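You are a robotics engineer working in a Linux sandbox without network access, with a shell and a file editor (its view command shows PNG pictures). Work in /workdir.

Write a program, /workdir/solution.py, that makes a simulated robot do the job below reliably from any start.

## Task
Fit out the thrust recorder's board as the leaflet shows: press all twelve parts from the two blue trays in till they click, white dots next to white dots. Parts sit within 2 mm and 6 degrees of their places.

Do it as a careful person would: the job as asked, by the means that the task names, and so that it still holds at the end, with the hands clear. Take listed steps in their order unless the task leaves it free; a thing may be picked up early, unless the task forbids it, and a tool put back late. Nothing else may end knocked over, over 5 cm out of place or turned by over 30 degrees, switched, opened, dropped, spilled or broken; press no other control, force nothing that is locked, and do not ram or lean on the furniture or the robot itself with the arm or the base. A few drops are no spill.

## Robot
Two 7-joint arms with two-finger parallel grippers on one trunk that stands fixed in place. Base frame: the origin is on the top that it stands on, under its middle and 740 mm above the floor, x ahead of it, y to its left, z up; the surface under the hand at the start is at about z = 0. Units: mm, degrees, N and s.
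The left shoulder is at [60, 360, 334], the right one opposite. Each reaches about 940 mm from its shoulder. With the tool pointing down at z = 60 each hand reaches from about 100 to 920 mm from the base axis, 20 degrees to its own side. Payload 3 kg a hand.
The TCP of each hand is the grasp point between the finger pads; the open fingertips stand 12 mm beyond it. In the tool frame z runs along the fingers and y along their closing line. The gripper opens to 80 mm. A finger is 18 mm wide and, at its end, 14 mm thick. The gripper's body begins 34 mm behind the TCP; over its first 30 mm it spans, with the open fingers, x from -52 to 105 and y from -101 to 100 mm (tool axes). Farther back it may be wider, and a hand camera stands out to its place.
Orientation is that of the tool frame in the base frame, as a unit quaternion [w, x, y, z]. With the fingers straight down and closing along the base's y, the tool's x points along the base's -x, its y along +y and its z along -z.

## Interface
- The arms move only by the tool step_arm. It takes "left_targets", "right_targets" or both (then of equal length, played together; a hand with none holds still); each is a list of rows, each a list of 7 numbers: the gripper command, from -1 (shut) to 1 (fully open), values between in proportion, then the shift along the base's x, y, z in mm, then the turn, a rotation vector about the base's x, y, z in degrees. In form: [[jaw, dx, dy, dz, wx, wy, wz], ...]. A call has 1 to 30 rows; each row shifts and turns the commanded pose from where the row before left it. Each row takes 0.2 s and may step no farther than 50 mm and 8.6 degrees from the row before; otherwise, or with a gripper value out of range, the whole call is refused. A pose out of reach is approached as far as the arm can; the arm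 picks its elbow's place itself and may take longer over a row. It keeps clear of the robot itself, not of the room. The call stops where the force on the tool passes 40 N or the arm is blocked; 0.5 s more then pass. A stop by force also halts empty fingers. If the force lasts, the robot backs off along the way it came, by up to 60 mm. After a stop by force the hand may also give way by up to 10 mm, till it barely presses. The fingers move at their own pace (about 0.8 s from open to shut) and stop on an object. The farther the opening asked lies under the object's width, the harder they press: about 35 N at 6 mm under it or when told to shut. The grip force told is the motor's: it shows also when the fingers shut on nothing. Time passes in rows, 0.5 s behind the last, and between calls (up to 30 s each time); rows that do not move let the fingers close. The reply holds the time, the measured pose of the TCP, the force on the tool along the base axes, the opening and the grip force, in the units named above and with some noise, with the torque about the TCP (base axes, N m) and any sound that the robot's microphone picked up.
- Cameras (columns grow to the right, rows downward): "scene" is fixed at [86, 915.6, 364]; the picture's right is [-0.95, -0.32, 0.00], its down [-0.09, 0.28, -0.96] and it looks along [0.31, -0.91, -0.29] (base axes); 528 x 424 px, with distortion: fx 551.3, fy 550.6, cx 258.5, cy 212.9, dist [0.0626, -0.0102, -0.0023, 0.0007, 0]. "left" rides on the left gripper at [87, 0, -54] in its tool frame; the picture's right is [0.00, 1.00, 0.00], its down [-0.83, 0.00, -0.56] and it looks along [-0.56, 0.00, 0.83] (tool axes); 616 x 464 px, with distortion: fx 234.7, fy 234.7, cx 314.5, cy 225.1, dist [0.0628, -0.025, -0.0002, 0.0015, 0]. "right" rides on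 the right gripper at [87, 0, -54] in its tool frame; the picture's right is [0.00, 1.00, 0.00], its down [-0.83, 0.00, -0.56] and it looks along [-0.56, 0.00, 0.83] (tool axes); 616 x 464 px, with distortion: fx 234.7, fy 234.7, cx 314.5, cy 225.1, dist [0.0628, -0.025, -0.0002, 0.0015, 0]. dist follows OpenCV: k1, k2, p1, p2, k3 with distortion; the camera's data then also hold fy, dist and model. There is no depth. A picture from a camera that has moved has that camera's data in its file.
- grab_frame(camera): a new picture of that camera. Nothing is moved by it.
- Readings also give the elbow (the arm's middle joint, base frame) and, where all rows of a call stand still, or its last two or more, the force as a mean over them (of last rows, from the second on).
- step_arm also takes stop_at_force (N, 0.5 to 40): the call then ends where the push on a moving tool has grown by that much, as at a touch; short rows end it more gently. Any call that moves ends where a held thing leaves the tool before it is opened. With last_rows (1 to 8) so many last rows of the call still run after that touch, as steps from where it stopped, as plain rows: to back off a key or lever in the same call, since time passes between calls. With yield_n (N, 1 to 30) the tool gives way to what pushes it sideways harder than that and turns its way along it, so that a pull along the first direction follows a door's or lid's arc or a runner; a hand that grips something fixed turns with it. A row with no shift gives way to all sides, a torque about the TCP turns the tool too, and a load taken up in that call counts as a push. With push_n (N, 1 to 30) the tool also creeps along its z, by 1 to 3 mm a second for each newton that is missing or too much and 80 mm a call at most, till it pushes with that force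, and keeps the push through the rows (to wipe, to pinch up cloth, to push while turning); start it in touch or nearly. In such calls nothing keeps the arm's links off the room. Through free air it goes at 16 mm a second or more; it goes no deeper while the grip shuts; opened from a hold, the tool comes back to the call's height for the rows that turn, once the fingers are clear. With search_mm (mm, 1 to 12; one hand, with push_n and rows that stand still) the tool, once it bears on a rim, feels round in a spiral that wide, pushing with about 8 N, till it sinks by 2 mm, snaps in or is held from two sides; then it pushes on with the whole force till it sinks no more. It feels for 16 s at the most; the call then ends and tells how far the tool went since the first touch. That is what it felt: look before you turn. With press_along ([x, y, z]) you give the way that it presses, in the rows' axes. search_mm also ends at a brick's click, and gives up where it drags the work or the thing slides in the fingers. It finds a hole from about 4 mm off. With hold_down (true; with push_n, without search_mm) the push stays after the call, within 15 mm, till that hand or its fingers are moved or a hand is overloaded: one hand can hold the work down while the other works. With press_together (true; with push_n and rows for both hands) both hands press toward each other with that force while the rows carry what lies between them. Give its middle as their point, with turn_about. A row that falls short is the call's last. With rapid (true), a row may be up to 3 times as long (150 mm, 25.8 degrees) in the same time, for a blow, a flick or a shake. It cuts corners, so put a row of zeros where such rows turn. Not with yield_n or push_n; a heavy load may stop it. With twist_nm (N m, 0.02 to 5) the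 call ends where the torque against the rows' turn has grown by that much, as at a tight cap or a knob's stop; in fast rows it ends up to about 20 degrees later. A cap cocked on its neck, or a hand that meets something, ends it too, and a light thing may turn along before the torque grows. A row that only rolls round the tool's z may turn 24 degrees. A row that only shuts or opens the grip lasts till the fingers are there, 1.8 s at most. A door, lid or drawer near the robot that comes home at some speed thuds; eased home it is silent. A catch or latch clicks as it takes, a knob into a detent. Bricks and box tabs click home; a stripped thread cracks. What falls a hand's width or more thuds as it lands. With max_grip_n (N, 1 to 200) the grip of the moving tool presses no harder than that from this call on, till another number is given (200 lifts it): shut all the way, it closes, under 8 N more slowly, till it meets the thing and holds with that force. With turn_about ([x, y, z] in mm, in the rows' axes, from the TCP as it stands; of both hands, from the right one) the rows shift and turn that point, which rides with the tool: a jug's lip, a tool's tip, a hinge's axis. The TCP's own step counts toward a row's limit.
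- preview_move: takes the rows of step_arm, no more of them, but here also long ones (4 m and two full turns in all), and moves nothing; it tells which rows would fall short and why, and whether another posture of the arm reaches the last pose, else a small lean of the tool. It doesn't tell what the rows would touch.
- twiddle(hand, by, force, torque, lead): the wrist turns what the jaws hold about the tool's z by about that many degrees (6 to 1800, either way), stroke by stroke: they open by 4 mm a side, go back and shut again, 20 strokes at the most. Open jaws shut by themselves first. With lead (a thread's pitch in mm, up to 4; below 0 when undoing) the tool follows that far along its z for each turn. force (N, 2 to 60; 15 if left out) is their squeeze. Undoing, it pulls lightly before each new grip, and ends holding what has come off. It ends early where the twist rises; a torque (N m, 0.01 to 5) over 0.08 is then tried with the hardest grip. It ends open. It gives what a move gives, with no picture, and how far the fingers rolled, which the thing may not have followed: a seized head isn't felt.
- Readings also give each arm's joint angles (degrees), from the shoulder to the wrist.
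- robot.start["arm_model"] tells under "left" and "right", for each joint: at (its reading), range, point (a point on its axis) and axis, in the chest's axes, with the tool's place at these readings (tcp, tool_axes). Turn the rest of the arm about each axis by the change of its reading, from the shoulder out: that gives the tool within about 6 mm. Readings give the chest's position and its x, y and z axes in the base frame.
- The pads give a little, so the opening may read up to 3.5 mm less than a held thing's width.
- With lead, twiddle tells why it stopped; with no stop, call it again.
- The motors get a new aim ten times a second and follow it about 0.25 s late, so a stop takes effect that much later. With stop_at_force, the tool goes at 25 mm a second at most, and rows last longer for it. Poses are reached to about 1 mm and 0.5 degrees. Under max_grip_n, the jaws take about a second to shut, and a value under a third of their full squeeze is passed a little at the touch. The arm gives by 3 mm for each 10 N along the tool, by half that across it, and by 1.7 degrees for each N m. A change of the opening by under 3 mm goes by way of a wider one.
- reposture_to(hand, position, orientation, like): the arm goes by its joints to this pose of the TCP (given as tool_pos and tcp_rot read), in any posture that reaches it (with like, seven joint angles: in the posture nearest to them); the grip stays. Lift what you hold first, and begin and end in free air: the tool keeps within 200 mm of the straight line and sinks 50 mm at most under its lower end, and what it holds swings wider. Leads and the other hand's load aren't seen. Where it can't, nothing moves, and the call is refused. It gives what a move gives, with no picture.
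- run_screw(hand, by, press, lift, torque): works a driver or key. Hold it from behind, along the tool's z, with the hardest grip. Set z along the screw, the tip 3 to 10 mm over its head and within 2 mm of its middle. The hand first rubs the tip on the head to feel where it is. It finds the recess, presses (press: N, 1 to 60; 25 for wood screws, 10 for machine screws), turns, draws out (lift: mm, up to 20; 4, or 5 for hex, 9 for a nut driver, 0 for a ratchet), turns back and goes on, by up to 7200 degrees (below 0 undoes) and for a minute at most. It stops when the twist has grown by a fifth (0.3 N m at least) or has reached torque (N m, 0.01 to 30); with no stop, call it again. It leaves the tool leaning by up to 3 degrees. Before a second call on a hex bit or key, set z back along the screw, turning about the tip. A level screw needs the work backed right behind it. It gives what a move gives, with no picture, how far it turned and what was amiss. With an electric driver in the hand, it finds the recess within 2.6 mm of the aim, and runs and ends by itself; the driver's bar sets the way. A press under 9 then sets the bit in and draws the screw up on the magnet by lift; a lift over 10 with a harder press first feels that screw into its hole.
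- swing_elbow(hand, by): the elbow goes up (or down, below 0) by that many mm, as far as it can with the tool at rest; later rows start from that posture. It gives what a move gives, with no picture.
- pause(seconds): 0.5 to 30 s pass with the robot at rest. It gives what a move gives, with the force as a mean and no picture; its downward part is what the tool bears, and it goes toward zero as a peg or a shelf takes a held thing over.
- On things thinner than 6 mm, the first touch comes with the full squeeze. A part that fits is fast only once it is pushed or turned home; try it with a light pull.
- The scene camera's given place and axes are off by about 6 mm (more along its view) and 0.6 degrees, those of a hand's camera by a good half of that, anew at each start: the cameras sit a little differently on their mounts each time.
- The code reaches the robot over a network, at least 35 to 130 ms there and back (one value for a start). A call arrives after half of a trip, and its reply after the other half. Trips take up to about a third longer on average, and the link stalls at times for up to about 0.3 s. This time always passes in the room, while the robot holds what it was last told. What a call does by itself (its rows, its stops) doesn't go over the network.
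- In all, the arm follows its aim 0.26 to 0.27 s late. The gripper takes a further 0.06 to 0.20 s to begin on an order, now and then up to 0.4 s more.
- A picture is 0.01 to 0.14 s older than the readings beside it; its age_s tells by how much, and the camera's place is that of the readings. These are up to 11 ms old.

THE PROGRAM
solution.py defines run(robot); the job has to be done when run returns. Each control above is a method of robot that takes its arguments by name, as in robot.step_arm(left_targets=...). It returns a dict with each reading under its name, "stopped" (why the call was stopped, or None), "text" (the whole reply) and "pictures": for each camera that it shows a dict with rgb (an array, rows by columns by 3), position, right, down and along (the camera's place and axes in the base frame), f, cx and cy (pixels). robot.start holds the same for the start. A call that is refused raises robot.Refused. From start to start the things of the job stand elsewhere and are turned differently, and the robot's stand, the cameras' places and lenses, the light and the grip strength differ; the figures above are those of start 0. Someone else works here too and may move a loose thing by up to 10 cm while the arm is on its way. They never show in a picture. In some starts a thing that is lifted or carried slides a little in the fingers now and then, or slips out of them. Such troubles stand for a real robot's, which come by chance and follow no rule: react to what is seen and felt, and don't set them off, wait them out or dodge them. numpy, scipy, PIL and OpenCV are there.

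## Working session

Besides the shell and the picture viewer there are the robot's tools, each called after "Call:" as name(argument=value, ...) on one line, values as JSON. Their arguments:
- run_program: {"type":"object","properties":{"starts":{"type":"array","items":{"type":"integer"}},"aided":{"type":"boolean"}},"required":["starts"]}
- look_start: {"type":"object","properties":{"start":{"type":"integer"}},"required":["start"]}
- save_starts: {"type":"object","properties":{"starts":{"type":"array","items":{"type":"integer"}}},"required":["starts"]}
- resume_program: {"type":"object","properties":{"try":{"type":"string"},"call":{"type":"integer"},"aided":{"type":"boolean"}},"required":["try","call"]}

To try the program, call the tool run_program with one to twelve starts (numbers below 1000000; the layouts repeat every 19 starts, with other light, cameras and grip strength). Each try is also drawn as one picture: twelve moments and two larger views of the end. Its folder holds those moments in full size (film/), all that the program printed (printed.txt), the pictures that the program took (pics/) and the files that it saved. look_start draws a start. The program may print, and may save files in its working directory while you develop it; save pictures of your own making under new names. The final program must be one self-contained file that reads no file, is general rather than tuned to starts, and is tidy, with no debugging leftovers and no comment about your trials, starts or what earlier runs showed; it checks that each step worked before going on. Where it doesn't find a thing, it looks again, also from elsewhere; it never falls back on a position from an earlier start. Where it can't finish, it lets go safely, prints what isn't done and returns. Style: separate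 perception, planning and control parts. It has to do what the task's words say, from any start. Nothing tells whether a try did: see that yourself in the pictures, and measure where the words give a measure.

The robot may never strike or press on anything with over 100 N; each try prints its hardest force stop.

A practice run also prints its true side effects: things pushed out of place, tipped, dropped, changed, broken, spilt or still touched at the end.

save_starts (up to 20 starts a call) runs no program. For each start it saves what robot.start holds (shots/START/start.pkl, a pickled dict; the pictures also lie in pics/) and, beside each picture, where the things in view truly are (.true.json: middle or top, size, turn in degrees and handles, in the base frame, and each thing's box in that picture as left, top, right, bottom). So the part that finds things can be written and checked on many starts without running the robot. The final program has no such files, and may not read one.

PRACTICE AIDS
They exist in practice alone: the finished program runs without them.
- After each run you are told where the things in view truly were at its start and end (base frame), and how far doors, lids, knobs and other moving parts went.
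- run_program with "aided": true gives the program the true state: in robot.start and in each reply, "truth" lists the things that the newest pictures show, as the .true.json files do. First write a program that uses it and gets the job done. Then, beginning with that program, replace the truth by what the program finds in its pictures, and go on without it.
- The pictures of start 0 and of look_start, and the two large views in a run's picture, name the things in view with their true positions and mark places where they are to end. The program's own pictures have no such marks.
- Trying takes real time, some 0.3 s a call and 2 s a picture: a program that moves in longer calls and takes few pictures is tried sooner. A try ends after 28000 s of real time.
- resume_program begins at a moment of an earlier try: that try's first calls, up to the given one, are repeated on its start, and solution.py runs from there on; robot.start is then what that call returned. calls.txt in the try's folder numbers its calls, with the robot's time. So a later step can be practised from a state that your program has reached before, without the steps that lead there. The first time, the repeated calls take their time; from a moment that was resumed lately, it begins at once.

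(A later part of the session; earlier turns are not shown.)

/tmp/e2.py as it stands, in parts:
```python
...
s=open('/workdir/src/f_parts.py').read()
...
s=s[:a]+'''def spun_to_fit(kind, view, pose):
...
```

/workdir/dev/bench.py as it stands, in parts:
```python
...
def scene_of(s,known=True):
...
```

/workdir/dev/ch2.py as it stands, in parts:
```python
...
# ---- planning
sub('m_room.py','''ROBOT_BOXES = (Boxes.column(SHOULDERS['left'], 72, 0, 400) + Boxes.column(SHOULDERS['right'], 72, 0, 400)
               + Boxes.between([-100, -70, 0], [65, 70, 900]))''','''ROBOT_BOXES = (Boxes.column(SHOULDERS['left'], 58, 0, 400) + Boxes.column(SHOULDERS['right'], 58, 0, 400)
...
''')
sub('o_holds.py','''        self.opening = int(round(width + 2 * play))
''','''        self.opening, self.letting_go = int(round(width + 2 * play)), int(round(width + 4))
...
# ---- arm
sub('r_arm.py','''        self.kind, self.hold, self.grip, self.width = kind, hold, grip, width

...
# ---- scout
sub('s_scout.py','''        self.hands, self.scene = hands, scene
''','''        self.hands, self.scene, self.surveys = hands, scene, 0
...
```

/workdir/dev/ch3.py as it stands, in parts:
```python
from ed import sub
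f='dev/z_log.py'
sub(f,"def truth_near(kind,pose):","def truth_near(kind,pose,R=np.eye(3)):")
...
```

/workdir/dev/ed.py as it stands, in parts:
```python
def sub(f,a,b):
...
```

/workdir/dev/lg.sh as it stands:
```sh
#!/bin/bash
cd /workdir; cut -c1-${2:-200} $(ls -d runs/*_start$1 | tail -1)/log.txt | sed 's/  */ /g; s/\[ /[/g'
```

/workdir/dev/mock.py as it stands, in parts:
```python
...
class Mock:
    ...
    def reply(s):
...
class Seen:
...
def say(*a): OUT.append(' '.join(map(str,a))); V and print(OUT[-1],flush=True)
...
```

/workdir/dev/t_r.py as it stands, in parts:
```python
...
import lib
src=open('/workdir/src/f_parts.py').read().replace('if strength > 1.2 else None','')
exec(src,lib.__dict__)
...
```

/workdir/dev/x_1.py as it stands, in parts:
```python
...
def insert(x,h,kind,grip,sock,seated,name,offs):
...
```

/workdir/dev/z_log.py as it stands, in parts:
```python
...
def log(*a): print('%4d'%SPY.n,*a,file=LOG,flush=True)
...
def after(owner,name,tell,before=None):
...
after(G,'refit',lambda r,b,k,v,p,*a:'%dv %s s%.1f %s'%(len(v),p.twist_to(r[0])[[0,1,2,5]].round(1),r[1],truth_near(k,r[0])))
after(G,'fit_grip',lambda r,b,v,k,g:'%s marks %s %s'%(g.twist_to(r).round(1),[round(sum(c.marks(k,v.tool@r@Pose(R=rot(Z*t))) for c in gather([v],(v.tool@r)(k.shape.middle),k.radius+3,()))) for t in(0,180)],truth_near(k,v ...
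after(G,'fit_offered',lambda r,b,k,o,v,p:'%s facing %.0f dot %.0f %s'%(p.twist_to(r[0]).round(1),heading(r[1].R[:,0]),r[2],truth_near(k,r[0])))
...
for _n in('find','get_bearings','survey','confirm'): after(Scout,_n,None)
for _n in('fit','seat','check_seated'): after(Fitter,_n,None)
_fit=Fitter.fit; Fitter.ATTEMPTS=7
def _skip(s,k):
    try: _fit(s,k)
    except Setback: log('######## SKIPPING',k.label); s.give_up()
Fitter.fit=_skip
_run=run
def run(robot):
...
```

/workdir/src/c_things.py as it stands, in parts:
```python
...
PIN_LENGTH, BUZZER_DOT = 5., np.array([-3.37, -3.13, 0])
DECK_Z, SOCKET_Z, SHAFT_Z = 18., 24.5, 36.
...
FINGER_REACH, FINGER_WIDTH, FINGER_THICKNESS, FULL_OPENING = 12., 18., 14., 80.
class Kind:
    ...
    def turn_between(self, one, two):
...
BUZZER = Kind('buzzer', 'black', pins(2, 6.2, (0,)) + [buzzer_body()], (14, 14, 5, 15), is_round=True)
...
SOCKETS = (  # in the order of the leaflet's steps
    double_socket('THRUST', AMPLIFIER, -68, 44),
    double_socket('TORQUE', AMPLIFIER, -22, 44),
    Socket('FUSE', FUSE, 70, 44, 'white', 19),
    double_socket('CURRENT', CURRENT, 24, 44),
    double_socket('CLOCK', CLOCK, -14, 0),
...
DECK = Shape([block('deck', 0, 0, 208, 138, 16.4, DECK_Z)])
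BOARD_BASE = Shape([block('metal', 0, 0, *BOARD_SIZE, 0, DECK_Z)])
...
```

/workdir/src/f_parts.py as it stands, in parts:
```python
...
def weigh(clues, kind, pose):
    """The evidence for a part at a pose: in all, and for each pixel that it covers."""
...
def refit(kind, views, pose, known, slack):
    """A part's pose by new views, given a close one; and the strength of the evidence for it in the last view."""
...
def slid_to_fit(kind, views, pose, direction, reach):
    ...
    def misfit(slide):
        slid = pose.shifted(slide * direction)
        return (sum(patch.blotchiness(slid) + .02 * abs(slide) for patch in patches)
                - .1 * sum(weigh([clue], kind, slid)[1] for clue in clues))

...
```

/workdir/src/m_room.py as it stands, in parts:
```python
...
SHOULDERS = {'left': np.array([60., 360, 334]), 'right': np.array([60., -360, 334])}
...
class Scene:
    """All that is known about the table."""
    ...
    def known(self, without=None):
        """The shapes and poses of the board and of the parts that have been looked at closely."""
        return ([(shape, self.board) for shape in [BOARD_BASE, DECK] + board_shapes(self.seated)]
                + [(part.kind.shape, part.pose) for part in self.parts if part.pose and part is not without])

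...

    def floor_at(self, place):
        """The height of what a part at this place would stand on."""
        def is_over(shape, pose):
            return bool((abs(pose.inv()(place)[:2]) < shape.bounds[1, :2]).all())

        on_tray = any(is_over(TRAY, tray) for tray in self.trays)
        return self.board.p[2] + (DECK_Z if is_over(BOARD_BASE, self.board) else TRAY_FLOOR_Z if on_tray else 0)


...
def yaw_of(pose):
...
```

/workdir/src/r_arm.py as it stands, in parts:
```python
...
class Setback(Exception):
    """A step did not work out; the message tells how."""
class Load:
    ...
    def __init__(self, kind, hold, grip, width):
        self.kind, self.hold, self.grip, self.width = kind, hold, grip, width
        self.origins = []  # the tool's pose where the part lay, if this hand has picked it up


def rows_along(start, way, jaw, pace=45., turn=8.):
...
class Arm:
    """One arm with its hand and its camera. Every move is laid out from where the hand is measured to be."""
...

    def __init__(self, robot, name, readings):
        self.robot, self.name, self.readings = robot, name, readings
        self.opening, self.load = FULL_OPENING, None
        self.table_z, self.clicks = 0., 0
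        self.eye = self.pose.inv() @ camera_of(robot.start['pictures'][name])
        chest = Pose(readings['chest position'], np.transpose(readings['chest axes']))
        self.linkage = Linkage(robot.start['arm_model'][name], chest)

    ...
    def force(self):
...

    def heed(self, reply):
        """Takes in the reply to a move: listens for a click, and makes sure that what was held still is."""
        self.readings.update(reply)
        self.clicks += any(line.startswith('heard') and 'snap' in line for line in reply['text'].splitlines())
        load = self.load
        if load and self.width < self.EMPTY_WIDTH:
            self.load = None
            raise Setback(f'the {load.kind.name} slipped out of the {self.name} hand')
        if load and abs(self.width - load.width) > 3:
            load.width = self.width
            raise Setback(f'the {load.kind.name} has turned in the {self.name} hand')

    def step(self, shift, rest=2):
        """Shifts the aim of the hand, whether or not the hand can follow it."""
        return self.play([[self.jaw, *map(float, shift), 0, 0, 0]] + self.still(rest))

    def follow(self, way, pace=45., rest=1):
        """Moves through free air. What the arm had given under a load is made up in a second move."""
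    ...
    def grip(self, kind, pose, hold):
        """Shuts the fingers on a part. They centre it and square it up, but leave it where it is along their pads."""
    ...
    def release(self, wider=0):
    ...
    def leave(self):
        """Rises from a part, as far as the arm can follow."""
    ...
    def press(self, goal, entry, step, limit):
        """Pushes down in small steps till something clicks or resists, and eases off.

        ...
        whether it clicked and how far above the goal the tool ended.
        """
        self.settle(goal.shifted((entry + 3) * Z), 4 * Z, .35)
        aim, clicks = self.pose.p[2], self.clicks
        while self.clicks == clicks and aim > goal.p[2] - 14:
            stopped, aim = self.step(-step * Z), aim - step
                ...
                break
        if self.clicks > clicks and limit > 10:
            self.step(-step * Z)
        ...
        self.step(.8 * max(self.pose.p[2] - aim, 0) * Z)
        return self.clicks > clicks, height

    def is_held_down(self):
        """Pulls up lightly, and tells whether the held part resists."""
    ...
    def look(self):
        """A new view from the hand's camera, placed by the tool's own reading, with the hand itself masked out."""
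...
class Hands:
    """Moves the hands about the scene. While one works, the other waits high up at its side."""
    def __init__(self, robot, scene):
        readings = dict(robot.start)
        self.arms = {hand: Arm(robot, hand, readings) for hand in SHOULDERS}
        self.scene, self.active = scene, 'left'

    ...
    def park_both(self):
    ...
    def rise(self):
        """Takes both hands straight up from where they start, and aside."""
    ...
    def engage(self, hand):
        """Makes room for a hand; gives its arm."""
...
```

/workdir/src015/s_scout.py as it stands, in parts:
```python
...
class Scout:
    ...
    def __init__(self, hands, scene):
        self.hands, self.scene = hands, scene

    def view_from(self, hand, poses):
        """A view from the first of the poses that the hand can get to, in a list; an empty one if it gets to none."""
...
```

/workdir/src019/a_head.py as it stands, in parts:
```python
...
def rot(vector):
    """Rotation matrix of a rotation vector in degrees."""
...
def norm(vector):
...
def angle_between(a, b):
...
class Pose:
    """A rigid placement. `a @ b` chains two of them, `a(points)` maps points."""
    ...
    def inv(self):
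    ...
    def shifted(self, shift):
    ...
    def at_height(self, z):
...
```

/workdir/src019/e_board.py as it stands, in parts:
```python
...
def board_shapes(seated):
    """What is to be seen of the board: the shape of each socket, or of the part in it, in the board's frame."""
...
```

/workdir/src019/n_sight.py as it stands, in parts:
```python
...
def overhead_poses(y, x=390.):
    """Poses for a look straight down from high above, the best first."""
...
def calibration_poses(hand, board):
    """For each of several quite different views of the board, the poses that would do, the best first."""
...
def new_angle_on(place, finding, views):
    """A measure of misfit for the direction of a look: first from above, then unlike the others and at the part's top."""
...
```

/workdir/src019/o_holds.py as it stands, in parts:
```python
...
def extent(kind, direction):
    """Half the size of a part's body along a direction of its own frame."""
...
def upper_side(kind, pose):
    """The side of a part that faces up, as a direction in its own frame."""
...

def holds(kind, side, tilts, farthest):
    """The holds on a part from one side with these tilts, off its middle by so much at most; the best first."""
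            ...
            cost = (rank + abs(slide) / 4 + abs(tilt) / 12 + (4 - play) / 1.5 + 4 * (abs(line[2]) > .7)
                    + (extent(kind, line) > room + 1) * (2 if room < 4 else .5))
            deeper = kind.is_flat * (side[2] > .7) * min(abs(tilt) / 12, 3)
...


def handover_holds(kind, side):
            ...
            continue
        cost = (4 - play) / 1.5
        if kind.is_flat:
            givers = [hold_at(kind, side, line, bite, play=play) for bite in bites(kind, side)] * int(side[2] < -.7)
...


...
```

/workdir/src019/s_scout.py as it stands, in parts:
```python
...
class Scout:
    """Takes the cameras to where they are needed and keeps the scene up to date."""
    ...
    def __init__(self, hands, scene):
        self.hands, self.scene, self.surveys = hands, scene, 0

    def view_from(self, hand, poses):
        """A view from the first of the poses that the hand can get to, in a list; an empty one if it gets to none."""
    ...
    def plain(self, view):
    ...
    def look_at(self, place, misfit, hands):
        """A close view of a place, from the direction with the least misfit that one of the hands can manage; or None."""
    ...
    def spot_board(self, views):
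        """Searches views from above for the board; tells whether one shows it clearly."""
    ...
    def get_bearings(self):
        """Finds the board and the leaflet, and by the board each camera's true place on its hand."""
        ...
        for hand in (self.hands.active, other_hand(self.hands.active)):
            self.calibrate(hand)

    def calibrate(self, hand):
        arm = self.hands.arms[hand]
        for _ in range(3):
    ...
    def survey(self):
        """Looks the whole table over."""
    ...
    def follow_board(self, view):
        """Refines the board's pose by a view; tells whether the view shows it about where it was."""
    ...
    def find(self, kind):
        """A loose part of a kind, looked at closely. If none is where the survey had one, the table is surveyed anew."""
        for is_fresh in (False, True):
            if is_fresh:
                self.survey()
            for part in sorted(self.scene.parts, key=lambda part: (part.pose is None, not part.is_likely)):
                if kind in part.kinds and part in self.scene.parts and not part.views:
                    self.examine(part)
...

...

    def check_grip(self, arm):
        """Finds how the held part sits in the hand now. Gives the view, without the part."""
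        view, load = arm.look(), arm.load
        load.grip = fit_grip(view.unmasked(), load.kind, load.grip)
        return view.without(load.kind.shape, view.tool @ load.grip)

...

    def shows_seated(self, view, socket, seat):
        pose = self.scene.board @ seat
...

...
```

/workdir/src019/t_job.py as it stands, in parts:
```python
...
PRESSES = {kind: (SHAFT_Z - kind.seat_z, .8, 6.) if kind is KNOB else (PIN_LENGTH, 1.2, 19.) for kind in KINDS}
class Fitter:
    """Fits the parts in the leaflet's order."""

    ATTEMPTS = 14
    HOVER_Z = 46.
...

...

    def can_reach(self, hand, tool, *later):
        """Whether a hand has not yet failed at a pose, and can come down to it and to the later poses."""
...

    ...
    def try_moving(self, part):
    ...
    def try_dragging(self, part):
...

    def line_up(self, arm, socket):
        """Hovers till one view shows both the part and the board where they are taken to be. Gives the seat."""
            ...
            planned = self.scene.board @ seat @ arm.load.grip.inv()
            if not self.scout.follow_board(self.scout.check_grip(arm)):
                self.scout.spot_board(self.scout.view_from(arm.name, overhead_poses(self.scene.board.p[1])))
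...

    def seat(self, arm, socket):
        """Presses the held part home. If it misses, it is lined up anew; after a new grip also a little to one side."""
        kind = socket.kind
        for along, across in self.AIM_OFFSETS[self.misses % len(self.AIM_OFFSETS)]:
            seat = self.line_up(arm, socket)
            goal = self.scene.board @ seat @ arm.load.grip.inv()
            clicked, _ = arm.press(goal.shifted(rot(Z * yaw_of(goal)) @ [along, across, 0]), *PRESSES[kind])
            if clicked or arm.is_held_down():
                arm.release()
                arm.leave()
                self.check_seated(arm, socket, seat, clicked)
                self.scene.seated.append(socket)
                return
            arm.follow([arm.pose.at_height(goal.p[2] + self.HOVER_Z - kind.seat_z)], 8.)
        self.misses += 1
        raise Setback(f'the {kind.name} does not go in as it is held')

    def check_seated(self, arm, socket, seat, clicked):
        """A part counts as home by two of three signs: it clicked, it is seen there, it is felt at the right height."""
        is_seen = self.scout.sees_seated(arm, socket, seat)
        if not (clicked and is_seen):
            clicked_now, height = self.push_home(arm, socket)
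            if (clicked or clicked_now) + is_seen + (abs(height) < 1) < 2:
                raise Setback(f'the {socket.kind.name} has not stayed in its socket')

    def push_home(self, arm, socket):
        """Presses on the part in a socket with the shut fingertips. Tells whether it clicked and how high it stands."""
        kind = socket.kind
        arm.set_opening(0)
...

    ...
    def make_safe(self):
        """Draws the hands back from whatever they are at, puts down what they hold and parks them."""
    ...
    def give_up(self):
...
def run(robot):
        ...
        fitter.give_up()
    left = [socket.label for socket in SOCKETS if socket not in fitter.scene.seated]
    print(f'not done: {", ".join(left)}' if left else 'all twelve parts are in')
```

```bash
cd /workdir/dev; export OMP_NUM_THREADS=1; cat ../src/e_board.py | head -60; cat mock.py
```

```text
# ======================================================================================================================
# Perception: the board, and each camera's true place on its hand
# ======================================================================================================================

class Chart:
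    """A level rectangle of the room as a picture: columns grow along x and rows along y."""

    def __init__(self, low, high, pitch):
        self.low, self.pitch = np.array(low[:2], float), pitch
        self.size = tuple(np.ceil((np.array(high[:2]) - self.low) / pitch).astype(int)[::-1])

    def places(self, pixels, z=0.):
        flat = np.asarray(pixels, float) * self.pitch + self.low
        return np.concatenate([flat, np.full(flat.shape[:-1] + (1,), float(z))], axis=-1)

    def pixels(self, points):
        return (np.asarray(points, float)[..., :2] - self.low) / self.pitch

    def grid(self, z):
        return self.places(np.dstack(np.mgrid[:self.size[0], :self.size[1]][::-1]), z)

    def lay_out(self, views, z):
        """The views projected on a level, each place from the nearest camera that sees it; and where that is any."""
        grid = self.grid(z)
        image, nearest = np.zeros(self.size + (3,), np.float32), np.full(self.size, np.inf)
        for view in views:
            distance = np.where(view.sees(grid), np.linalg.norm(grid - view.camera.p, axis=2), np.inf)
            source = blur(view.rgb, max(.3, .4 * self.pitch * view.focal[0] / view.camera.p[2]))
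            warped = cv2.remap(source, view.project(grid).astype(np.float32), None, cv2.INTER_LINEAR)
            image[distance < nearest] = warped[distance < nearest]
            nearest = np.minimum(nearest, distance)
        return image, np.isfinite(nearest)


def contrast(image, known, sigma):
    """How much each pixel differs from its surroundings, whatever the light."""
    weight = known.astype(np.float32)[..., None]
    level = np.log(image + .1)
    return weight * np.clip(level - blur(level * weight, sigma) / np.maximum(blur(weight, sigma), 1e-3), -.8, .8)


def best_match(image, pattern):
    """Where a pattern fits a picture best: the likeness, from -1 to 1, and the pixel of the pattern's first corner."""
    _, product, _, (x, y) = cv2.minMaxLoc(cv2.matchTemplate(image, pattern, cv2.TM_CCORR))
    under = image[y:y + pattern.shape[0], x:x + pattern.shape[1]][pattern.any(axis=2)]
    return product / max(norm(under) * norm(pattern), 1e-6), np.array([x, y])


def board_shapes(seated):
    """What is to be seen of the board: the shape of each socket, or of the part in it, in the board's frame."""
    return [socket.fitted if socket in seated else socket.shape for socket in SOCKETS]


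def paint_board(project, eye, size, seated):
    """The board in its plain colours, and the pixels that it covers."""
    image, known = np.zeros(size + (3,), np.float32), np.zeros(size, bool)
    for shape in [DECK] + sorted(board_shapes(seated), key=lambda shape: -norm(shape.middle - eye)):
        canvas = shape.draw(project(shape.corners), eye, size)
"""the whole job on a kinematic mock with true perception"""
import lib,time,traceback
from bench import *
np.set_printoptions(precision=0,suppress=True,linewidth=200)
V=os.environ.get('V')
class Mock:
    class Refused(Exception): pass
    def __init__(s,n):
        s.start=load(f'/workdir/shots/{n}/start.pkl'); st=s.start; chest=Pose(st['chest position'],np.transpose(st['chest axes']))
        s.L={h:Linkage(st['arm_model'][h],chest) for h in SHOULDERS}; s.q={h:np.array(st[f'{h}_joint angles']) for h in s.L}; s.w={h:80 for h in s.L}; s.held={h:0 for h in s.L}
        s.t=0; s.count=collections.Counter(); s.world,_=scene_of(n); s.least=99; s.awk=0; s.worst=''
    def reply(s):
        r={'stopped':None,'text':'','t':s.t}
        for h in s.L:
            p=s.L[h].tools(s.q[h])[0]; r.update({f'{h}_tool_pos':p.p,f'{h}_tcp_rot':np.roll(Rotation.from_matrix(p.R).as_quat(),1),f'{h}_joint angles':s.q[h],f'{h}_gripper_width':s.w[h],f'{h}_ft_force':np.zeros(3)})
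        return r
    def run(s,k):
        key=[x for x in k if x.endswith('targets')][0]; h=key[:-8]; L=s.L[h]; q=s.q[h]; pose=L.tools(q)[0]; ok=True; Q=[]
        for row in k[key]:
            goal=pose.nudged(np.array(row[1:]))
            for p in straight(pose,[goal],15,4):
                n,there=L.solve(q,p,3)
                if there[0] and L.play(n)[0]>0: q=n[0]
                else: ok=False
                Q.append(q)
            pose=goal
        return h,np.array(Q),ok,k[key]
    def watch(s,h,Q):
        b=s.L[h].balls(Q); y=s.world.leaflet.p[1]; room=b[...,1].min()-65-(y-750)
        s.least=min(s.least,room); s.awk=max(s.awk,s.L[h].awkwardness(Q[-1:])[0])
    def step_arm(s,**k):
        h,Q,ok,rows=s.run(k); s.q[h]=Q[-1]; s.t+=.2*len(rows)+.5; s.w[h]=max((rows[-1][0]+1)*40,s.held[h]); s.count['step']+=1; s.watch(h,Q); return s.reply()
    def preview_move(s,**k):
        s.count['pv']+=1; ok=s.run(k)[2]; s.count['pvno']+=not ok; return {'text':'every row' if ok else 'short'}
    def reposture_to(s,hand,position,orientation,like):
        s.watch(hand,np.linspace(s.q[hand],like,20)); s.t+=.8+abs(like-s.q[hand]).max()/42; s.q[hand]=np.array(like); s.count['swing']+=1; return s.reply()
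class Seen:
    def __init__(s,a): s.hand=a.name; s.camera=a.pose@a.eye
    def unmasked(s): return s
def say(*a): OUT.append(' '.join(map(str,a))); V and print(OUT[-1],flush=True)
def true_part(place,kinds): return min((p for p in M.world.parts if p.kind in kinds),key=lambda p:norm(p.place-place))
Arm.look=lambda a:(M.count.update(['look']),Seen(a))[1]
Scout.plain=lambda s,v:v; Scout.follow_board=lambda s,v:True; Scout.confirm=lambda *a:None; Scout.check_grip=lambda s,a:Seen(a); Scout.sees_seated=lambda *a:True
def spot(s,v): s.scene.board=M.world.board; return len(v)>0
Scout.spot_board=spot
def leaf(s,o,m):
    s.leaflet=M.world.leaflet; s.standing=Boxes.round(LEAFLET,m).at(s.leaflet@LEAFLET_LEAN)+Boxes.between([LEAFLET_DEPTH+15,-2000,0],[600,2000,2000]).at(s.leaflet)
def all_(s,o):
    w=M.world; s.standing,s.small,s.trays=w.standing,w.small,w.trays; s.note_room(*w.free_span); s.parts=[Part((p.kind,),p.place) for p in w.parts]
    if len(o)<8: say('survey',len(o))
Scene.note_leaflet=leaf; Scene.note_all=all_; lib.Overview=lambda v,b:v
def cal(v,e,b):
    if len(v)<6: say('calib',len(v))
    return e,M.world.board,1
lib.calibrate=cal
def rec(kinds,views,place,*a): p=true_part(place,kinds); return Finding(p.kind,p.pose,4,.3)
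lib.recognise=rec; lib.fit_offered=lambda k,g,v,p:(p,Pose(),999)
_fh=Scout.feel_table_height; Scout.feel_table_height=lambda s,a:0*_fh(s,a)
_grip=Arm.grip
def grip(a,kind,pose,hold):
    M.held[a.name]=hold.width-1; _grip(a,kind,pose,hold)
    if pose.p[2]<60: M.world.parts.remove(true_part(pose.p,(kind,)))
Arm.grip=grip
_rel=Arm.release
def rel(a,w=0):
    l=a.load; M.held[a.name]=0; _rel(a,w)
    if w==2:
        p=a.pose@l.grip; p=p.shifted(Z*(M.world.floor_at(p.p)-lowest(l.kind,p))); part=Part((l.kind,),p.p); part.identify(l.kind,p,[]); M.world.parts.append(part); say('moved',l.kind.name[:4],a.name[0],'t%.0f'%angle_between(-a.pose.R[:,2],Z))
Arm.release=rel
def press(a,goal,*x): a.follow([goal]); return True,0
Arm.press=press
_drag=Fitter.drag
def drag(s,arm,part,touch,shift):
    _drag(s,arm,part,touch,shift); p=true_part(part.place,part.kinds); p.identify(p.kind,p.pose.shifted(shift*.9),[]); say('drag',p.kind.name[:4],p.place[:2],arm.name[0],'t%.0f'%angle_between(-(part.pose@touch).R[:,2],Z))
Fitter.drag=drag
_tt=Hands.try_travel
def tt(s,a,g,*x,**k):
    r=_tt(s,a,g,*x,**k); M.count['no']+=not r
    if V and not r: print('   no',a.name,g.p,sys._getframe(1).f_code.co_name,sys._getframe(2).f_code.co_name)
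    return r
Hands.try_travel=tt
_ca=Arm.check_arrival
def ca(a,p):
    try: _ca(a,p)
    except Setback:
        say('MISS',a.posture,a.pose.twist_to(p),[f.name for f in traceback.extract_stack()[-6:-1]]); raise
Arm.check_arrival=ca
lib.print=say; Fitter.ATTEMPTS=6
_fit=Fitter.fit
def fit(s,k):
    try: _fit(s,k)
    except Setback as e: say('SKIP',k.label); s.give_up()
Fitter.fit=fit
for n in map(int,sys.argv[1:]):
    M=Mock(n); OUT=[]; t=time.process_time()
    try: lib.run(M)
    except Exception: traceback.print_exc()
    print(n,'t%.0f cpu%.0f'%(M.t,time.process_time()-t),' '.join(f'{k}{v}' for k,v in M.count.items()),'wall%.0f awk%.1f'%(M.least,M.awk),'|',' | '.join(f'{k} x{v}' if v>1 else k for k,v in collections.Counter(OUT).items())[:500],flush=True)
```

```bash
cd /workdir/dev; export OMP_NUM_THREADS=1; cat > /tmp/e4.py <<'EOF'
import sys; sys.path.insert(0,'/workdir/dev')
from ed import sub
def between(f,a,b,new):
    f='/workdir/src/'+f; s=open(f).read(); i=s.index(a); j=s.index(b,i) if b else len(s); open(f,'w').write(s[:i]+new+s[j:])
sub('f_parts.py','- .1 * sum(weigh(','- .4 * sum(weigh(')
# holds: the buzzer's dot toward the camera
sub('o_holds.py','''def holds(kind, side, tilts, farthest):''','''def dot_cost(kind, side, line):
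    """The buzzer can spin in the fingers, so it is best held with its dot toward the hand's camera."""
    return max(0, angle_between(BUZZER_DOT, np.cross(side, line)) - 25) / 35 if kind is BUZZER and side[2] > .7 else 0.


def holds(kind, side, tilts, farthest):''')
sub('o_holds.py','''                    + (extent(kind, line) > room + 1) * (2 if room < 4 else .5))''','''                    + (extent(kind, line) > room + 1) * (2 if room < 4 else .5) + dot_cost(kind, side, line))''')
sub('o_holds.py','''        cost = (4 - play) / 1.5
''','''        cost = (4 - play) / 1.5 + dot_cost(kind, Z, flip * line) / 2
''')
# scene
sub('m_room.py','''        """The shapes and poses of the board and of the parts that have been looked at closely."""
        return ([(shape, self.board) for shape in [BOARD_BASE, DECK] + board_shapes(self.seated)]''','''        """The shapes and poses of the board and of the parts that have been looked at closely, but for one part."""
        seated = [socket for socket in self.seated if socket is not without]
        return ([(shape, self.board) for shape in [BOARD_BASE, DECK] + board_shapes(seated)]''')
sub('m_room.py','''    def floor_at(self, place):''','''    def is_at_seat(self, kind, pose, socket):
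        """Whether a part at this pose stands in a socket, be it home or not."""
        seat = self.board @ socket.seat
        return norm((pose.p - seat.p)[:2]) < 2.5 and kind.turn_between(pose, seat) < 8

    def floor_at(self, place):''')
# arm
sub('r_arm.py','''        self.origins = []  # the tool's pose where the part lay, if this hand has picked it up
''','''        self.origins = []  # the tool's pose where the part lay, if this hand has picked it up
        self.has_clicked = False
''')
sub('r_arm.py','''    def __init__(self, robot, name, readings):
        self.robot, self.name, self.readings = robot, name, readings
        self.opening, self.load = FULL_OPENING, None
        self.table_z, self.clicks = 0., 0
''','''    def __init__(self, robot, name, readings, sounds):
        self.robot, self.name, self.readings, self.sounds = robot, name, readings, sounds
        self.opening, self.load, self.table_z = FULL_OPENING, None, 0.
''')
between('r_arm.py','    def heed(self, reply):','    def step(self','''    def heed(self, reply):
        """Takes in the reply to a move: listens for parts that snap in or pop out, and checks on what is held."""
        self.readings.update(reply)
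        heard = ' '.join(line for line in reply['text'].splitlines() if line.startswith('heard'))
        self.sounds.update(sound for sound in ('snap', 'pop') if sound in heard)
        load = self.load
        if load and 'snap' in heard:
            load.has_clicked = True
        if load and not load.has_clicked:
            if self.width < self.EMPTY_WIDTH:
                self.load = None
                raise Setback(f'the {load.kind.name} slipped out of the {self.name} hand')
            if abs(self.width - load.width) > 3:
                load.width = self.width
                raise Setback(f'the {load.kind.name} has turned in the {self.name} hand')

''')
sub('r_arm.py','''        aim, clicks = self.pose.p[2], self.clicks
        while self.clicks == clicks and aim > goal.p[2] - 14:''','''        aim, clicks = self.pose.p[2], self.sounds['snap']
        while self.sounds['snap'] == clicks and aim > goal.p[2] - 14 and self.pose.p[2] > goal.p[2] - 3.5:''')
sub('r_arm.py','''        if self.clicks > clicks and limit > 10:''','''        has_clicked = self.sounds['snap'] > clicks
        if has_clicked and limit > 10 and self.force[2] < 8:''')
sub('r_arm.py','''        return self.clicks > clicks, height''','''        return has_clicked, height''')
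sub('r_arm.py','''        readings = dict(robot.start)
        self.arms = {hand: Arm(robot, hand, readings) for hand in SHOULDERS}
''','''        readings, self.sounds = dict(robot.start), collections.Counter()
        self.arms = {hand: Arm(robot, hand, readings, self.sounds) for hand in SHOULDERS}
''')
# scout
sub('s_scout.py','''        self.hands, self.scene, self.surveys = hands, scene, 0
''','''        self.hands, self.scene = hands, scene
        self.has_bearings, self.surveys = False, 0
''')
sub('s_scout.py','''            self.calibrate(hand)

''','''            self.calibrate(hand)
        self.has_bearings = True

''')
sub('s_scout.py','''            for part in sorted(self.scene.parts, key=lambda part: (part.pose is None, not part.is_likely)):
''','''            for part in sorted(self.scene.parts, key=rank):
''')
sub('s_scout.py','''        """A loose part of a kind, looked at closely. If none is where the survey had one, the table is surveyed anew."""
''','''        """A loose part of a kind, looked at closely. If none is where the survey had one, the table is surveyed anew."""
        def rank(part):
            return not part.is_likely, self.scene.floor_at(part.place) < DECK_Z / 2, part.pose is None

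''')
sub('s_scout.py','''    def check_grip(self, arm):''','''    def check_grip(self, arm, is_sideways=False):''')
sub('s_scout.py','''load.kind, load.grip)
''','''load.kind, load.grip, load.hold.side, is_sideways)
''')
between('s_scout.py','    def shows_seated(',None,'''    def shows_seated(self, view, socket):
        pose, known = self.scene.board @ socket.seat, self.scene.known(socket)
        found, strength = refit(socket.kind, [view], pose, known, [2, 2, .3, .1, .1, 3])
        return strength > 0 and self.scene.is_at_seat(socket.kind, found, socket)

    def sees_seated(self, hand, socket, views):
        """Whether one of the views shows a part in its socket. In doubt the hand looks from further sides."""
        if any(self.shows_seated(view, socket) for view in views):
            return True
        place, taken = self.scene.board(socket.seat.p), views[-1:]
        while len(taken) < 3:
            view = self.look_at(place, new_angle_on(place, None, taken), [hand])
            if view is None:
                break
            self.follow_board(view)
            if self.shows_seated(view, socket):
                return True
            taken.append(view)
        return False

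    def views_of_board(self, hand):
        """Finds the board anew, and gives close views of it from two sides."""
        self.spot_board(self.view_from(hand, overhead_poses(self.scene.board.p[1])))
        views = [view for poses in calibration_poses(hand, self.scene.board)[:2] for view in self.view_from(hand, poses)]
        return [self.plain(view) for view in views if self.follow_board(view)]
''')
between('t_job.py','    ATTEMPTS = 14','    def can_reach(','''    MOST_STEPS = 20  # for one socket
    HOVER_Z = 46.
    # For each new grip on a part, the presses to try: whether it is taken to have slid sideways, and the aim's offset.
    AIMS = (((False, 0, 0), (True, 0, 0), (False, 0, 0)),
            ((False, 0, 0), (False, 1.5, 0), (False, -1.5, 0)),
            ((False, 0, 0), (False, 0, 1.2), (False, 0, -1.2)))

    def __init__(self, robot):
        self.robot, self.scene = robot, Scene()
        self.hands = Hands(robot, self.scene)
        self.scout = Scout(self.hands, self.scene)
        self.failed_tools = []
        self.steps, self.misses = collections.Counter(), collections.Counter()

    def waiting(self):
        return [socket for socket in SOCKETS if socket not in self.scene.seated]

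    def work(self):
        """Goes on step by step. After a setback, or if a part is heard to pop out, it first takes stock."""
        self.hands.rise()
        must_take_stock = True
        while True:
            label = self.waiting()[0].label if self.waiting() else 'the last look'
            self.steps[label] += 1
            if self.steps[label] > self.MOST_STEPS:
                raise Setback(f'giving up on {label}')
            try:
                if must_take_stock or self.hands.sounds['pop']:
                    self.take_stock()
                    must_take_stock = False
                if self.waiting():
                    self.advance(self.waiting()[0])
                else:
                    self.inspect()
                    self.hands.park_both()
                    return
            except (Setback, self.robot.Refused) as setback:
                print(f'{label}: {setback}')
                must_take_stock = True

    def take_stock(self):
        self.make_safe()
        if not self.scout.has_bearings:
            self.scout.get_bearings()
        if self.hands.sounds['pop']:
            self.inspect()
        self.scout.survey()

    def inspect(self):
        """Makes sure that all the parts that went in still are."""
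        arm, pops = self.hands.engage(self.hands.active), self.hands.sounds['pop']
        views = self.scout.views_of_board(arm.name)
        for socket in list(self.scene.seated):
            self.check_seated(arm, socket, views, not pops)
        self.hands.sounds['pop'] -= pops

    def advance(self, socket):
        """Seats a part, or else brings it a step nearer to that."""
        part = self.scout.find(socket.kind)
        if self.scene.is_at_seat(part.kind, part.pose, socket) and not self.misses[socket] % 2:
            self.misses[socket] += 1
            self.scene.parts.remove(part)
            self.scene.seated.append(socket)
            self.check_seated(self.hands.engage(self.hands.active), socket, part.views, False)
            return
        is_upright = upper_side(part.kind, part.pose)[2] > .7
        main = self.try_directly if is_upright else self.try_by_handover
        for _ in range(2):
            if main(part, socket) or self.try_moving(part) or self.try_dragging(part):
                return
            self.failed_tools.clear()
            self.hands.park_both()
        raise Setback(f'there is no way to take the {part.kind.name}')

''')
sub('t_job.py','    def line_up(self, arm, socket):','    def line_up(self, arm, socket, is_sideways):')
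sub('t_job.py','self.scout.follow_board(self.scout.check_grip(arm))','self.scout.follow_board(self.scout.check_grip(arm, is_sideways))')
between('t_job.py','    def seat(self, arm, socket):','    def push_home(','''    def seat(self, arm, socket):
        """Presses the held part home. If it misses, it is lined up anew; after a new grip also a little to one side."""
        kind, load, taken = socket.kind, arm.load, arm.load.grip.p
        for is_sideways, along, across in self.AIMS[self.misses[socket] % len(self.AIMS)]:
            load.grip = Pose(taken, load.grip.R)
            seat = self.line_up(arm, socket, is_sideways)
            goal = self.scene.board @ seat @ load.grip.inv()
            has_clicked, _ = arm.press(goal.shifted(rot(Z * yaw_of(goal)) @ [along, across, 0]), *PRESSES[kind])
            if has_clicked or arm.is_held_down():
                self.scene.seated.append(socket)
                arm.release()
                arm.leave()
                self.check_seated(arm, socket, [self.scout.plain(arm.look())], has_clicked)
                return
            arm.follow([arm.pose.at_height(goal.p[2] + self.HOVER_Z - kind.seat_z)], 8.)
        self.misses[socket] += 1
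        raise Setback(f'the {kind.name} does not go in as it is held')

    def check_seated(self, arm, socket, views, has_clicked):
        """A part counts as home by two of three signs: it clicked, it is seen there, it is felt at the right height."""
        is_seen = self.scout.sees_seated(arm.name, socket, views)
        if not (has_clicked and is_seen):
            clicks_now, height = self.push_home(arm, socket)
            if (has_clicked or clicks_now) + is_seen + (abs(height) < 1) < 2:
                self.scene.seated.remove(socket)
                raise Setback(f'the {socket.kind.name} has not stayed in its socket')

''')
sub('t_job.py','''    left = [socket.label for socket in SOCKETS if socket not in fitter.scene.seated]
''','''    left = [socket.label for socket in fitter.waiting()]
''')
# dev
sub('dev/z_log.py',"lambda r,b,v,k,g:'%s marks","lambda r,b,v,k,g,*x:'%s marks")
sub('dev/z_log.py',"for _n in('fit','seat','check_seated')","for _n in('take_stock','seat','check_seated')")
sub('dev/z_log.py',"""_fit=Fitter.fit; Fitter.ATTEMPTS=7
def _skip(s,k):
    try: _fit(s,k)
    except Setback: log('######## SKIPPING',k.label); s.give_up()
Fitter.fit=_skip
""","""after(Fitter,'inspect',lambda *a:'done',lambda s:log('===== INSPECT'))
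Fitter.MOST_STEPS=10
""")
sub('dev/mock.py',"Scout.check_grip=lambda s,a:Seen(a)","Scout.check_grip=lambda s,a,*x:Seen(a)")
sub('dev/mock.py',"""lib.print=say; Fitter.ATTEMPTS=6
_fit=Fitter.fit
def fit(s,k):
    try: _fit(s,k)
    except Setback as e: say('SKIP',k.label); s.give_up()
Fitter.fit=fit
""","""lib.print=say; Fitter.waiting=lambda s:[k for k in SOCKETS if k not in s.scene.seated and s.steps[k.label]<7]
""")
EOF
python3 /tmp/e4.py && python3 t_b7.py | tail -1; (python3 mock.py 0 2 4 6 10 12 14 16 18 > m1.txt 2>&1 &) ; python3 mock.py 1 3 5 7 9 11 15 > m2.txt 2>&1; cat m1.txt m2.txt
```

```text
buzzer 17 [-0.   0.6 -0.   0.6 -0.   0.6  0.2] [0.  0.5 0.  0.5 0.  0.5 1.1]
0 t701 cpu73 step356 swing95 pv174 pvno1 no1 look75 wall99 awk6.8 | moved fuse r t0 | moved curr r t33 | moved cloc l t33 | moved disp r t22 | all twelve parts are in
2 t637 cpu59 step321 swing95 pv158 pvno0 no0 look71 wall99 awk5.7 | moved fuse r t0 | moved proc l t45 | all twelve parts are in
4 t597 cpu47 step294 swing90 pv151 pvno0 no1 look67 wall99 awk6.4 | all twelve parts are in
6 t972 cpu81 step447 swing225 pv286 pvno0 no31 look174 wall84 awk6.4 | drag ampl [422. 440.] l t0 | FUSE: no fuse is to be seen x6 | moved proc l t0 | moved rela r t45 | moved term r t0 | all twelve parts are in
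10 t629 cpu44 step320 swing94 pv157 pvno0 no0 look71 wall99 awk5.5 | moved ampl r t45 | moved term l t0 | all twelve parts are in
12 t610 cpu55 step309 swing95 pv153 pvno0 no1 look69 wall99 awk8.4 | moved curr r t22 | moved term r t0 | all twelve parts are in
14 t593 cpu56 step315 swing83 pv151 pvno1 no1 look71 wall99 awk5.7 | moved buzz r t22 | moved term l t12 x2 | all twelve parts are in
16 t707 cpu47 step352 swing121 pv182 pvno0 no0 look81 wall99 awk6.0 | moved ampl l t0 | drag curr [ 241. -102.] l t0 | moved cloc r t45 | moved term r t0 | all twelve parts are in
1 t773 cpu87 step388 swing118 pv194 pvno1 no1 look95 wall99 awk6.6 | moved ampl r t0 | moved curr r t0 | drag proc [296. 132.] r t0 | drag buzz [444. 268.] l t0 | moved buzz l t0 | moved term l t0 | all twelve parts are in
3 t588 cpu58 step291 swing100 pv146 pvno0 no0 look67 wall99 awk6.6 | moved fuse r t33 | all twelve parts are in
5 t709 cpu61 step360 swing118 pv181 pvno0 no0 look83 wall99 awk5.6 | moved ampl l t22 | drag curr [ 202. -334.] r t54 | moved curr l t22 | moved cloc l t0 | all twelve parts are in
7 t724 cpu62 step361 swing114 pv180 pvno0 no0 look83 wall99 awk6.9 | moved curr r t0 | drag cloc [300. 266.] r t0 | moved rela r t33 | moved term l t0 | moved term l t12 | all twelve parts are in
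9 t1325 cpu118 step561 swing389 pv444 pvno1 no1 look310 wall99 awk6.2 | FUSE: no fuse is to be seen x6 | CLOCK: there is no way to take the clock module x6 | BUZZER: no buzzer is to be seen x6 | moved term r t12 | all twelve parts are in
11 t677 cpu43 step338 swing101 pv166 pvno0 no1 look73 wall99 awk6.0 | moved ampl l t33 | moved ampl r t45 | moved term r t45 | all twelve parts are in
15 t654 cpu50 step325 swing100 pv163 pvno1 no1 look71 wall99 awk7.5 | moved buzz l t12 | moved term r t0 | all twelve parts are in
```

```bash
cd /workdir/dev; export OMP_NUM_THREADS=1; cat m1.txt | tail -1; cat bench.py; grep -n "^9\b" -A3 tab.txt | cut -c1-600; /workdir/dev/lg.sh 66 200 | awk '/===== CLOCK/{f=1} f' | grep -v "note_all\|^ [a-z]" | head -50
```

```text
16 t707 cpu47 step352 swing121 pv182 pvno0 no0 look81 wall99 awk6.0 | moved ampl l t0 | drag curr [ 241. -102.] l t0 | moved cloc r t45 | moved term r t0 | all twelve parts are in
from lib import *
def things(s):
    T=[]
    for f in glob.glob(f'/workdir/shots/{s}/pics/*.true.json'):
        j=json.load(open(f)); j=j if isinstance(j,list) else j.get('things') or list(j.values())[0]
        for t in j:
            if not any(u['name']==t['name'] and norm(np.subtract(u['centre'],t['centre']))<3 for u in T): T.append(t)
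    return T
def scene_of(s,known=True):
    T=things(s); sc=Scene(); get=lambda w:[t for t in T if w in t['name']]
    b=get('carrier')[0]; sc.board=Pose([*b['centre'][:2],0],rot(Z*b['yaw']))
    l=get('leaflet')[0]; R=rot(Z*(l['yaw']+90)); sc.leaflet=Pose(np.r_[l['centre'][:2],0]-R@X*96.5,R)
    sc.note_room(sc.leaflet.p[1]-735,sc.leaflet.p[1]+700); sc.standing=(Boxes.round(LEAFLET,4).at(sc.leaflet@LEAFLET_LEAN)+Boxes.between([LEAFLET_DEPTH+15,-2000,0],[600,2000,2000]).at(sc.leaflet))
    tr=[t['centre'] for t in get(' tray')]
    if len(tr)==1: tr.append([365,tr[0][1]+510])
    sc.trays=[Pose([*c[:2],0]) for c in tr]
    for t in sc.trays: sc.small+=Boxes.between(TRAY.low[1:],TRAY.high[1:],.3).at(t)
    for t in T:
        w=t['name'].split()
        if len(w)>1 and w[1] in KN and 'tray' not in w:
            k=KN[w[1]]; R=rot(Z*t['yaw'])
            if t['tilt']>170: R=R@rot(X*180)
            elif t['tilt']>45: R=R@(rot(Y*90) if k is FUSE and t['foot_top_z'][1]>15 else rot(X*(90 if s%2 else -90)))
            p=Pose(t['centre']-R@k.shape.middle,R); p=p.shifted(Z*(sc.floor_at(np.array(t['centre']))-lowest(k,p)))
            part=Part((k,),p.p); part.identify(k,p,[]); sc.parts.append(part)
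        elif t.get('size') and not any(x in t['name'] for x in('carrier','leaflet',' tray')):
            sc.standing+=Boxes([[0,0,0]],np.eye(3),np.array(t['size'])/2+5).at(Pose(t['centre'],rot(Z*t['yaw'])))
    return sc,T
if __name__=='__main__':
  for s in range(int(sys.argv[1]),int(sys.argv[2])):
    sc,T=scene_of(s); out=[]
    for sock in SOCKETS:
        P=[p for p in sc.parts if p.kind is sock.kind]
        if not P: out.append(sock.label+':missing'); continue
        part=P[0]; up=upper_side(part.kind,part.pose)[2]>.7
        pl=(direct_plans(sc,part,sock,'left') if up else handover_plans(sc,part,sock))
        w='%s%s'%(sock.label,part.place[:2].round().astype(int).tolist())
        if pl:
            if pl[0][1].cost>2.5 or len(pl)<2: out.append('%s %s%d c%.1f'%(w,'d' if up else 'h',len(pl),pl[0][1].cost))
        else:
            pl=move_plans(sc,part)
            out.append('%s MOVE%d c%.1f'%(w,len(pl),pl[0][1].cost) if pl else '%s DRAG%d'%(w,len(drag_plans(sc,part))))
        sc.parts.remove(part); sc.seated.append(sock)
    print(s,' | '.join(out),flush=True)
 441 ===== CLOCK t=603 cpu=124
 447 recognise 1v clock module [156.3 300.1 10.4] y87 up[-0. -0. 1.] low4.1 s5.4 m0.15 TRUE d[0.3 -0.9 4.4] dyaw 0 tilt 0 
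 448 pv right 1: the arm would meet the robot's body; short by 14.0 mm and 3.0 degrees; no clear posture from here
 449 pv right 2: the arm would meet the robot's body; short by 12.0 mm and 3.0 degrees; no clear posture from here
 452 REFUSED reposture_to it found no way there; nothing moved
 453 REFUSED reposture_to it found no way there; nothing moved
 455 REFUSED reposture_to it found no way there; nothing moved
 456 pv right 1: the arm would meet the other arm; short by 29.0 mm and 0.0 degrees; no clear posture from here
 457 pv right 1: the arm would meet the other arm; short by 15.0 mm and 0.0 degrees; no clear posture from here
 461 pv right 1: the arm would meet the robot's body; short by 47.0 mm and 0.0 degrees; no clear posture from here
 461 try_travel NO right [211.2 257.2 65.6] y-90 t0 
 463 REFUSED reposture_to it found no way there; nothing moved
 467 recognise 2v clock module [156.2 301.2 6.8] y88 up[-0. 0. 1.] low0.5 s4.2 m0.26 TRUE d[0.2 0.2 0.8] dyaw 1 tilt 0 
 475 REFUSED reposture_to it found no way there; nothing moved
 477 pv left 3: the arm would meet the robot's body; short by 10.0 mm and 0.0 degrees; another posture of the arm)
 477 try_travel NO left [178.1 295.5 65.2] y-1 t60 
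 485 drag right [165.1 295.8 26.6] y-1 t60 [14. -24.25 0. ]
 486 refit 3v [0. 0. 0.1 0.1] s5.4 TRUE d[0.2 0.2 0.7] dyaw 1 tilt 0 
 493 stop row 1 (right hand): TOUCH
 494 ease_in short 2.8 off [2.2 0.2 -1.9] F [0.2 -1.2 0.3] 
 532 follow_board True 0.38 [-0.1 -0.8 -0. 0. ] 
 532 ===== CLOCK t=701 cpu=149
 540 recognise 1v clock module [159.4 293.3 8.7] y87 up[0. 0. 1.] low2.4 s5.5 m0.20 TRUE d[0.4 0.3 2.7] dyaw -0 tilt 0 
 543 stop ght hand): the force on the tool passed its limit at 40 N (the readings are from after the stop)
 543 !!! SETBACK in swing the right hand did not get where it was sent (stopped (right hand): the force on the tool passed its limit at 40 N (the readings are from after the stop); the commanded pose 
 550 make_safe done 
 585 swing [-16. -1. 4. 131. -6. 83. -9.] off [15. 0. -15. -0. -0. 0. 0.] 
 588 follow_board True 0.44 [0.3 1.1 0.2 0. ] 
 588 ===== CLOCK t=777 cpu=165
 597 recognise 1v clock module [159.5 293.3 9.3] y87 up[0. 0. 1.] low3.1 s5.4 m0.19 TRUE d[0.5 0.3 3.3] dyaw -0 tilt 0 
 600 stop ght hand): the force on the tool passed its limit at 46 N (the readings are from after the stop)
 600 !!! SETBACK in swing the right hand did not get where it was sent (stopped (right hand): the force on the tool passed its limit at 46 N (the readings are from after the stop); the commanded pose 
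 607 make_safe done 
 640 follow_board True 0.39 [-0.2 -0.8 -0. 0.1] 
 640 ===== CLOCK t=842 cpu=184
 648 recognise 1v clock module [133. 273.4 7.2] y120 up[-0. 0. 1.] low0.9 s5.0 m0.35 TRUE d[0. 0.4 1.2] dyaw -0 tilt 0 
 653 pv right 1: the arm would meet the robot's body; short by 14.0 mm and 0.0 degrees; no clear posture from here
 653 try_travel NO right [150. 244. 81.7] y-240 t12 
 658 recognise 2v clock module [133.4 273.2 8.2] y120 up[-0. 0. 1.] low1.9 s4.3 m0.25 TRUE d[0.4 0.2 2.2] dyaw -0 tilt 0 
 664 !!! SETBACK in advance there is no way to take the clock module
 664 make_safe done 
 697 follow_board True 0.39 [-0.2 -0.4 -0. -0.1] 
 697 ===== CLOCK t=928 cpu=212
 705 recognise 1v clock module [134.2 272.9 12. ] y121 up[-0. 0. 1.] low5.7 s4.1 m0.08 TRUE d[1.2 -0.1 6. ] dyaw 1 tilt 0 
 708 recognise 2v clock module [132.2 273.6 4.6] y120 up[-0. 0. 1.] low-1.7 s3.2 m0.23 TRUE d[-0.8 0.6 -1.4] dyaw 0 tilt 0 
 714 !!! SETBACK in advance there is no way to take the clock module
 714 make_safe done 
 749 swing [-16. -1. 4. 131. -6. 83. -9.] off [15. -0. -15. -0. -0. 0. 0.] 
 752 follow_board True 0.44 [0.4 0.9 0.2 0.1] 
 752 ===== CLOCK t=1010 cpu=238
```

```bash
cd /workdir/dev; export OMP_NUM_THREADS=1; cat pics.py; cat > t_9.py <<'EOF'
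from bench import *
sc,T=scene_of(9)
for t in T:
    if norm(np.subtract(t['centre'][:2],[156,301]))<190: print(t['name'],t['centre'],t['size'],t['yaw'],t['tilt'])
EOF
python3 t_9.py; python3 t_calls.py 66 485 499 | cut -c1-200; python3 pics.py 66 447 467 486 540
```

```text
from replay import *
R=records(rundir(sys.argv[1]))
crop=[int(v) for v in os.environ.get('CROP','0,464,0,616').split(',')]; sc=float(os.environ.get('SC',.7)); ims=[]
for n in sys.argv[2:]:
    k=int(n)
    while R[k][0]!='grab_frame': k-=1
    im=list(unpack(R[k][2])['pictures'].values())[0]['rgb'][crop[0]:crop[1],crop[2]:crop[3]][::-1,::-1,::-1]
    im=cv2.resize(im,None,fx=sc,fy=sc,interpolation=cv2.INTER_CUBIC if sc>1 else cv2.INTER_AREA); cv2.putText(im,str(k),(3,14),0,.5,(255,255,255),1); ims.append(im)
tile(ims,min(len(ims),max(1,1700//ims[0].shape[1])))
green amplifier module [210.0, 145.0, 5.0] [30.0, 20.0, 11.0] 47.0 0
purple clock module [156.0, 301.0, 6.0] [24.0, 22.0, 13.0] 87.0 0
teal display module [140.0, 188.0, 6.0] [42.0, 26.0, 11.0] 164.0 0
green terminal plug [313.0, 351.0, 10.0] [21.0, 12.0, 20.0] 139.0 90
blue module tray [315.0, 295.0, 7.0] [220.0, 220.0, 14.0] -90.0 0
485 step_ar r 3r sum [ 0. -0. -44. 0. -0. -0.] jaw 0 -> [178. 294. 67.] y-1 t60 q [54. 60. 18. 76. 40. 78. 47.] w0.3 F[-0. -0. 0.] 
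486 grab_fr r 
487 step_ar r 4r sum [-13. 2. -31. 0. -0. -0.] jaw 0 -> [166. 296. 36.] y-1 t60 q [55. 63. 18. 75. 40. 76. 46.] w0.3 F[ 0. 0. -1.] 
488 step_ar r 5r sum [-1. -0. -0. 0. -0. -0.] jaw 0 -> [166. 296. 36.] y-1 t60 q [55. 63. 18. 75. 40. 76. 46.] w0.3 F[ 1. -0. -0.] 
489 step_ar r 5r sum [-1. -0. -0. 0. -0. -0.] jaw 0 -> [166. 296. 36.] y-1 t60 q [55. 63. 18. 75. 40. 76. 46.] w0.3 F[ 1. 1. -0.] 
490 step_ar r 5r sum [-1. -0. -0. 0. -0. -0.] jaw 0 -> [166. 296. 36.] y-1 t60 q [55. 63. 18. 75. 40. 76. 46.] w0.3 F[1. 0. 0.] 
491 step_ar r 5r sum [-1. -0. -0. 0. -0. -0.] jaw 0 -> [166. 296. 36.] y-1 t60 q [55. 63. 18. 75. 40. 76. 46.] w0.3 F[-0. -0. 0.] 
492 step_ar r 5r sum [ 0. 0. -12. 0. 0. 0.] jaw 0 -> [166. 296. 27.] y-1 t60 q [55. 64. 18. 74. 39. 75. 46.] w0.3 F[-0. 0. 0.] 
493 step_ar r 1r sum [ 0. 0. -3. 0. 0. 0.] jaw 0 -> [166. 296. 27.] y-1 t60 q [55. 64. 18. 74. 39. 75. 46.] w0.3 F[ 0. -0. 0.] stopped in row 1 (right hand): the force on the tool changed 
494 step_ar r 3r sum [0. 0. 0. 0. 0. 0.] jaw 0 -> [166. 296. 27.] y-1 t60 q [55. 64. 18. 74. 39. 75. 46.] w0.3 F[ 0. -1. 0.] 
495 step_ar r 3r sum [ 0. 0. -2. 0. 0. 0.] jaw 0 -> [166. 296. 26.] y-1 t60 q [55. 64. 18. 74. 39. 75. 46.] w0.3 F[-1. 1. 4.] 
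496 step_ar r 10r sum [ 14. -24. 0. 0. 0. 0.] jaw 0 -> [180. 273. 26.] y-2 t59 q [53. 61. 17. 80. 39. 74. 44.] w0.3 F[-2. 2. 6.] 
497 step_ar r 6r sum [13. -0. 39. 0. 0. 0.] jaw 0 -> [193. 272. 63.] y-2 t60 q [51. 57. 18. 81. 39. 77. 45.] w0.3 F[-1. -1. 0.] 
498 preview r 1r sum [ 0. 0. 47. 0. 0. 0.] jaw 0 ok
499 step_ar r 4r sum [ 0. 0. 47. 0. 0. 0.] jaw 0 -> [194. 271. 109.] y-2 t60 q [50. 52. 18. 84. 40. 78. 47.] w0.3 F[-0. 0. -0.] 
```

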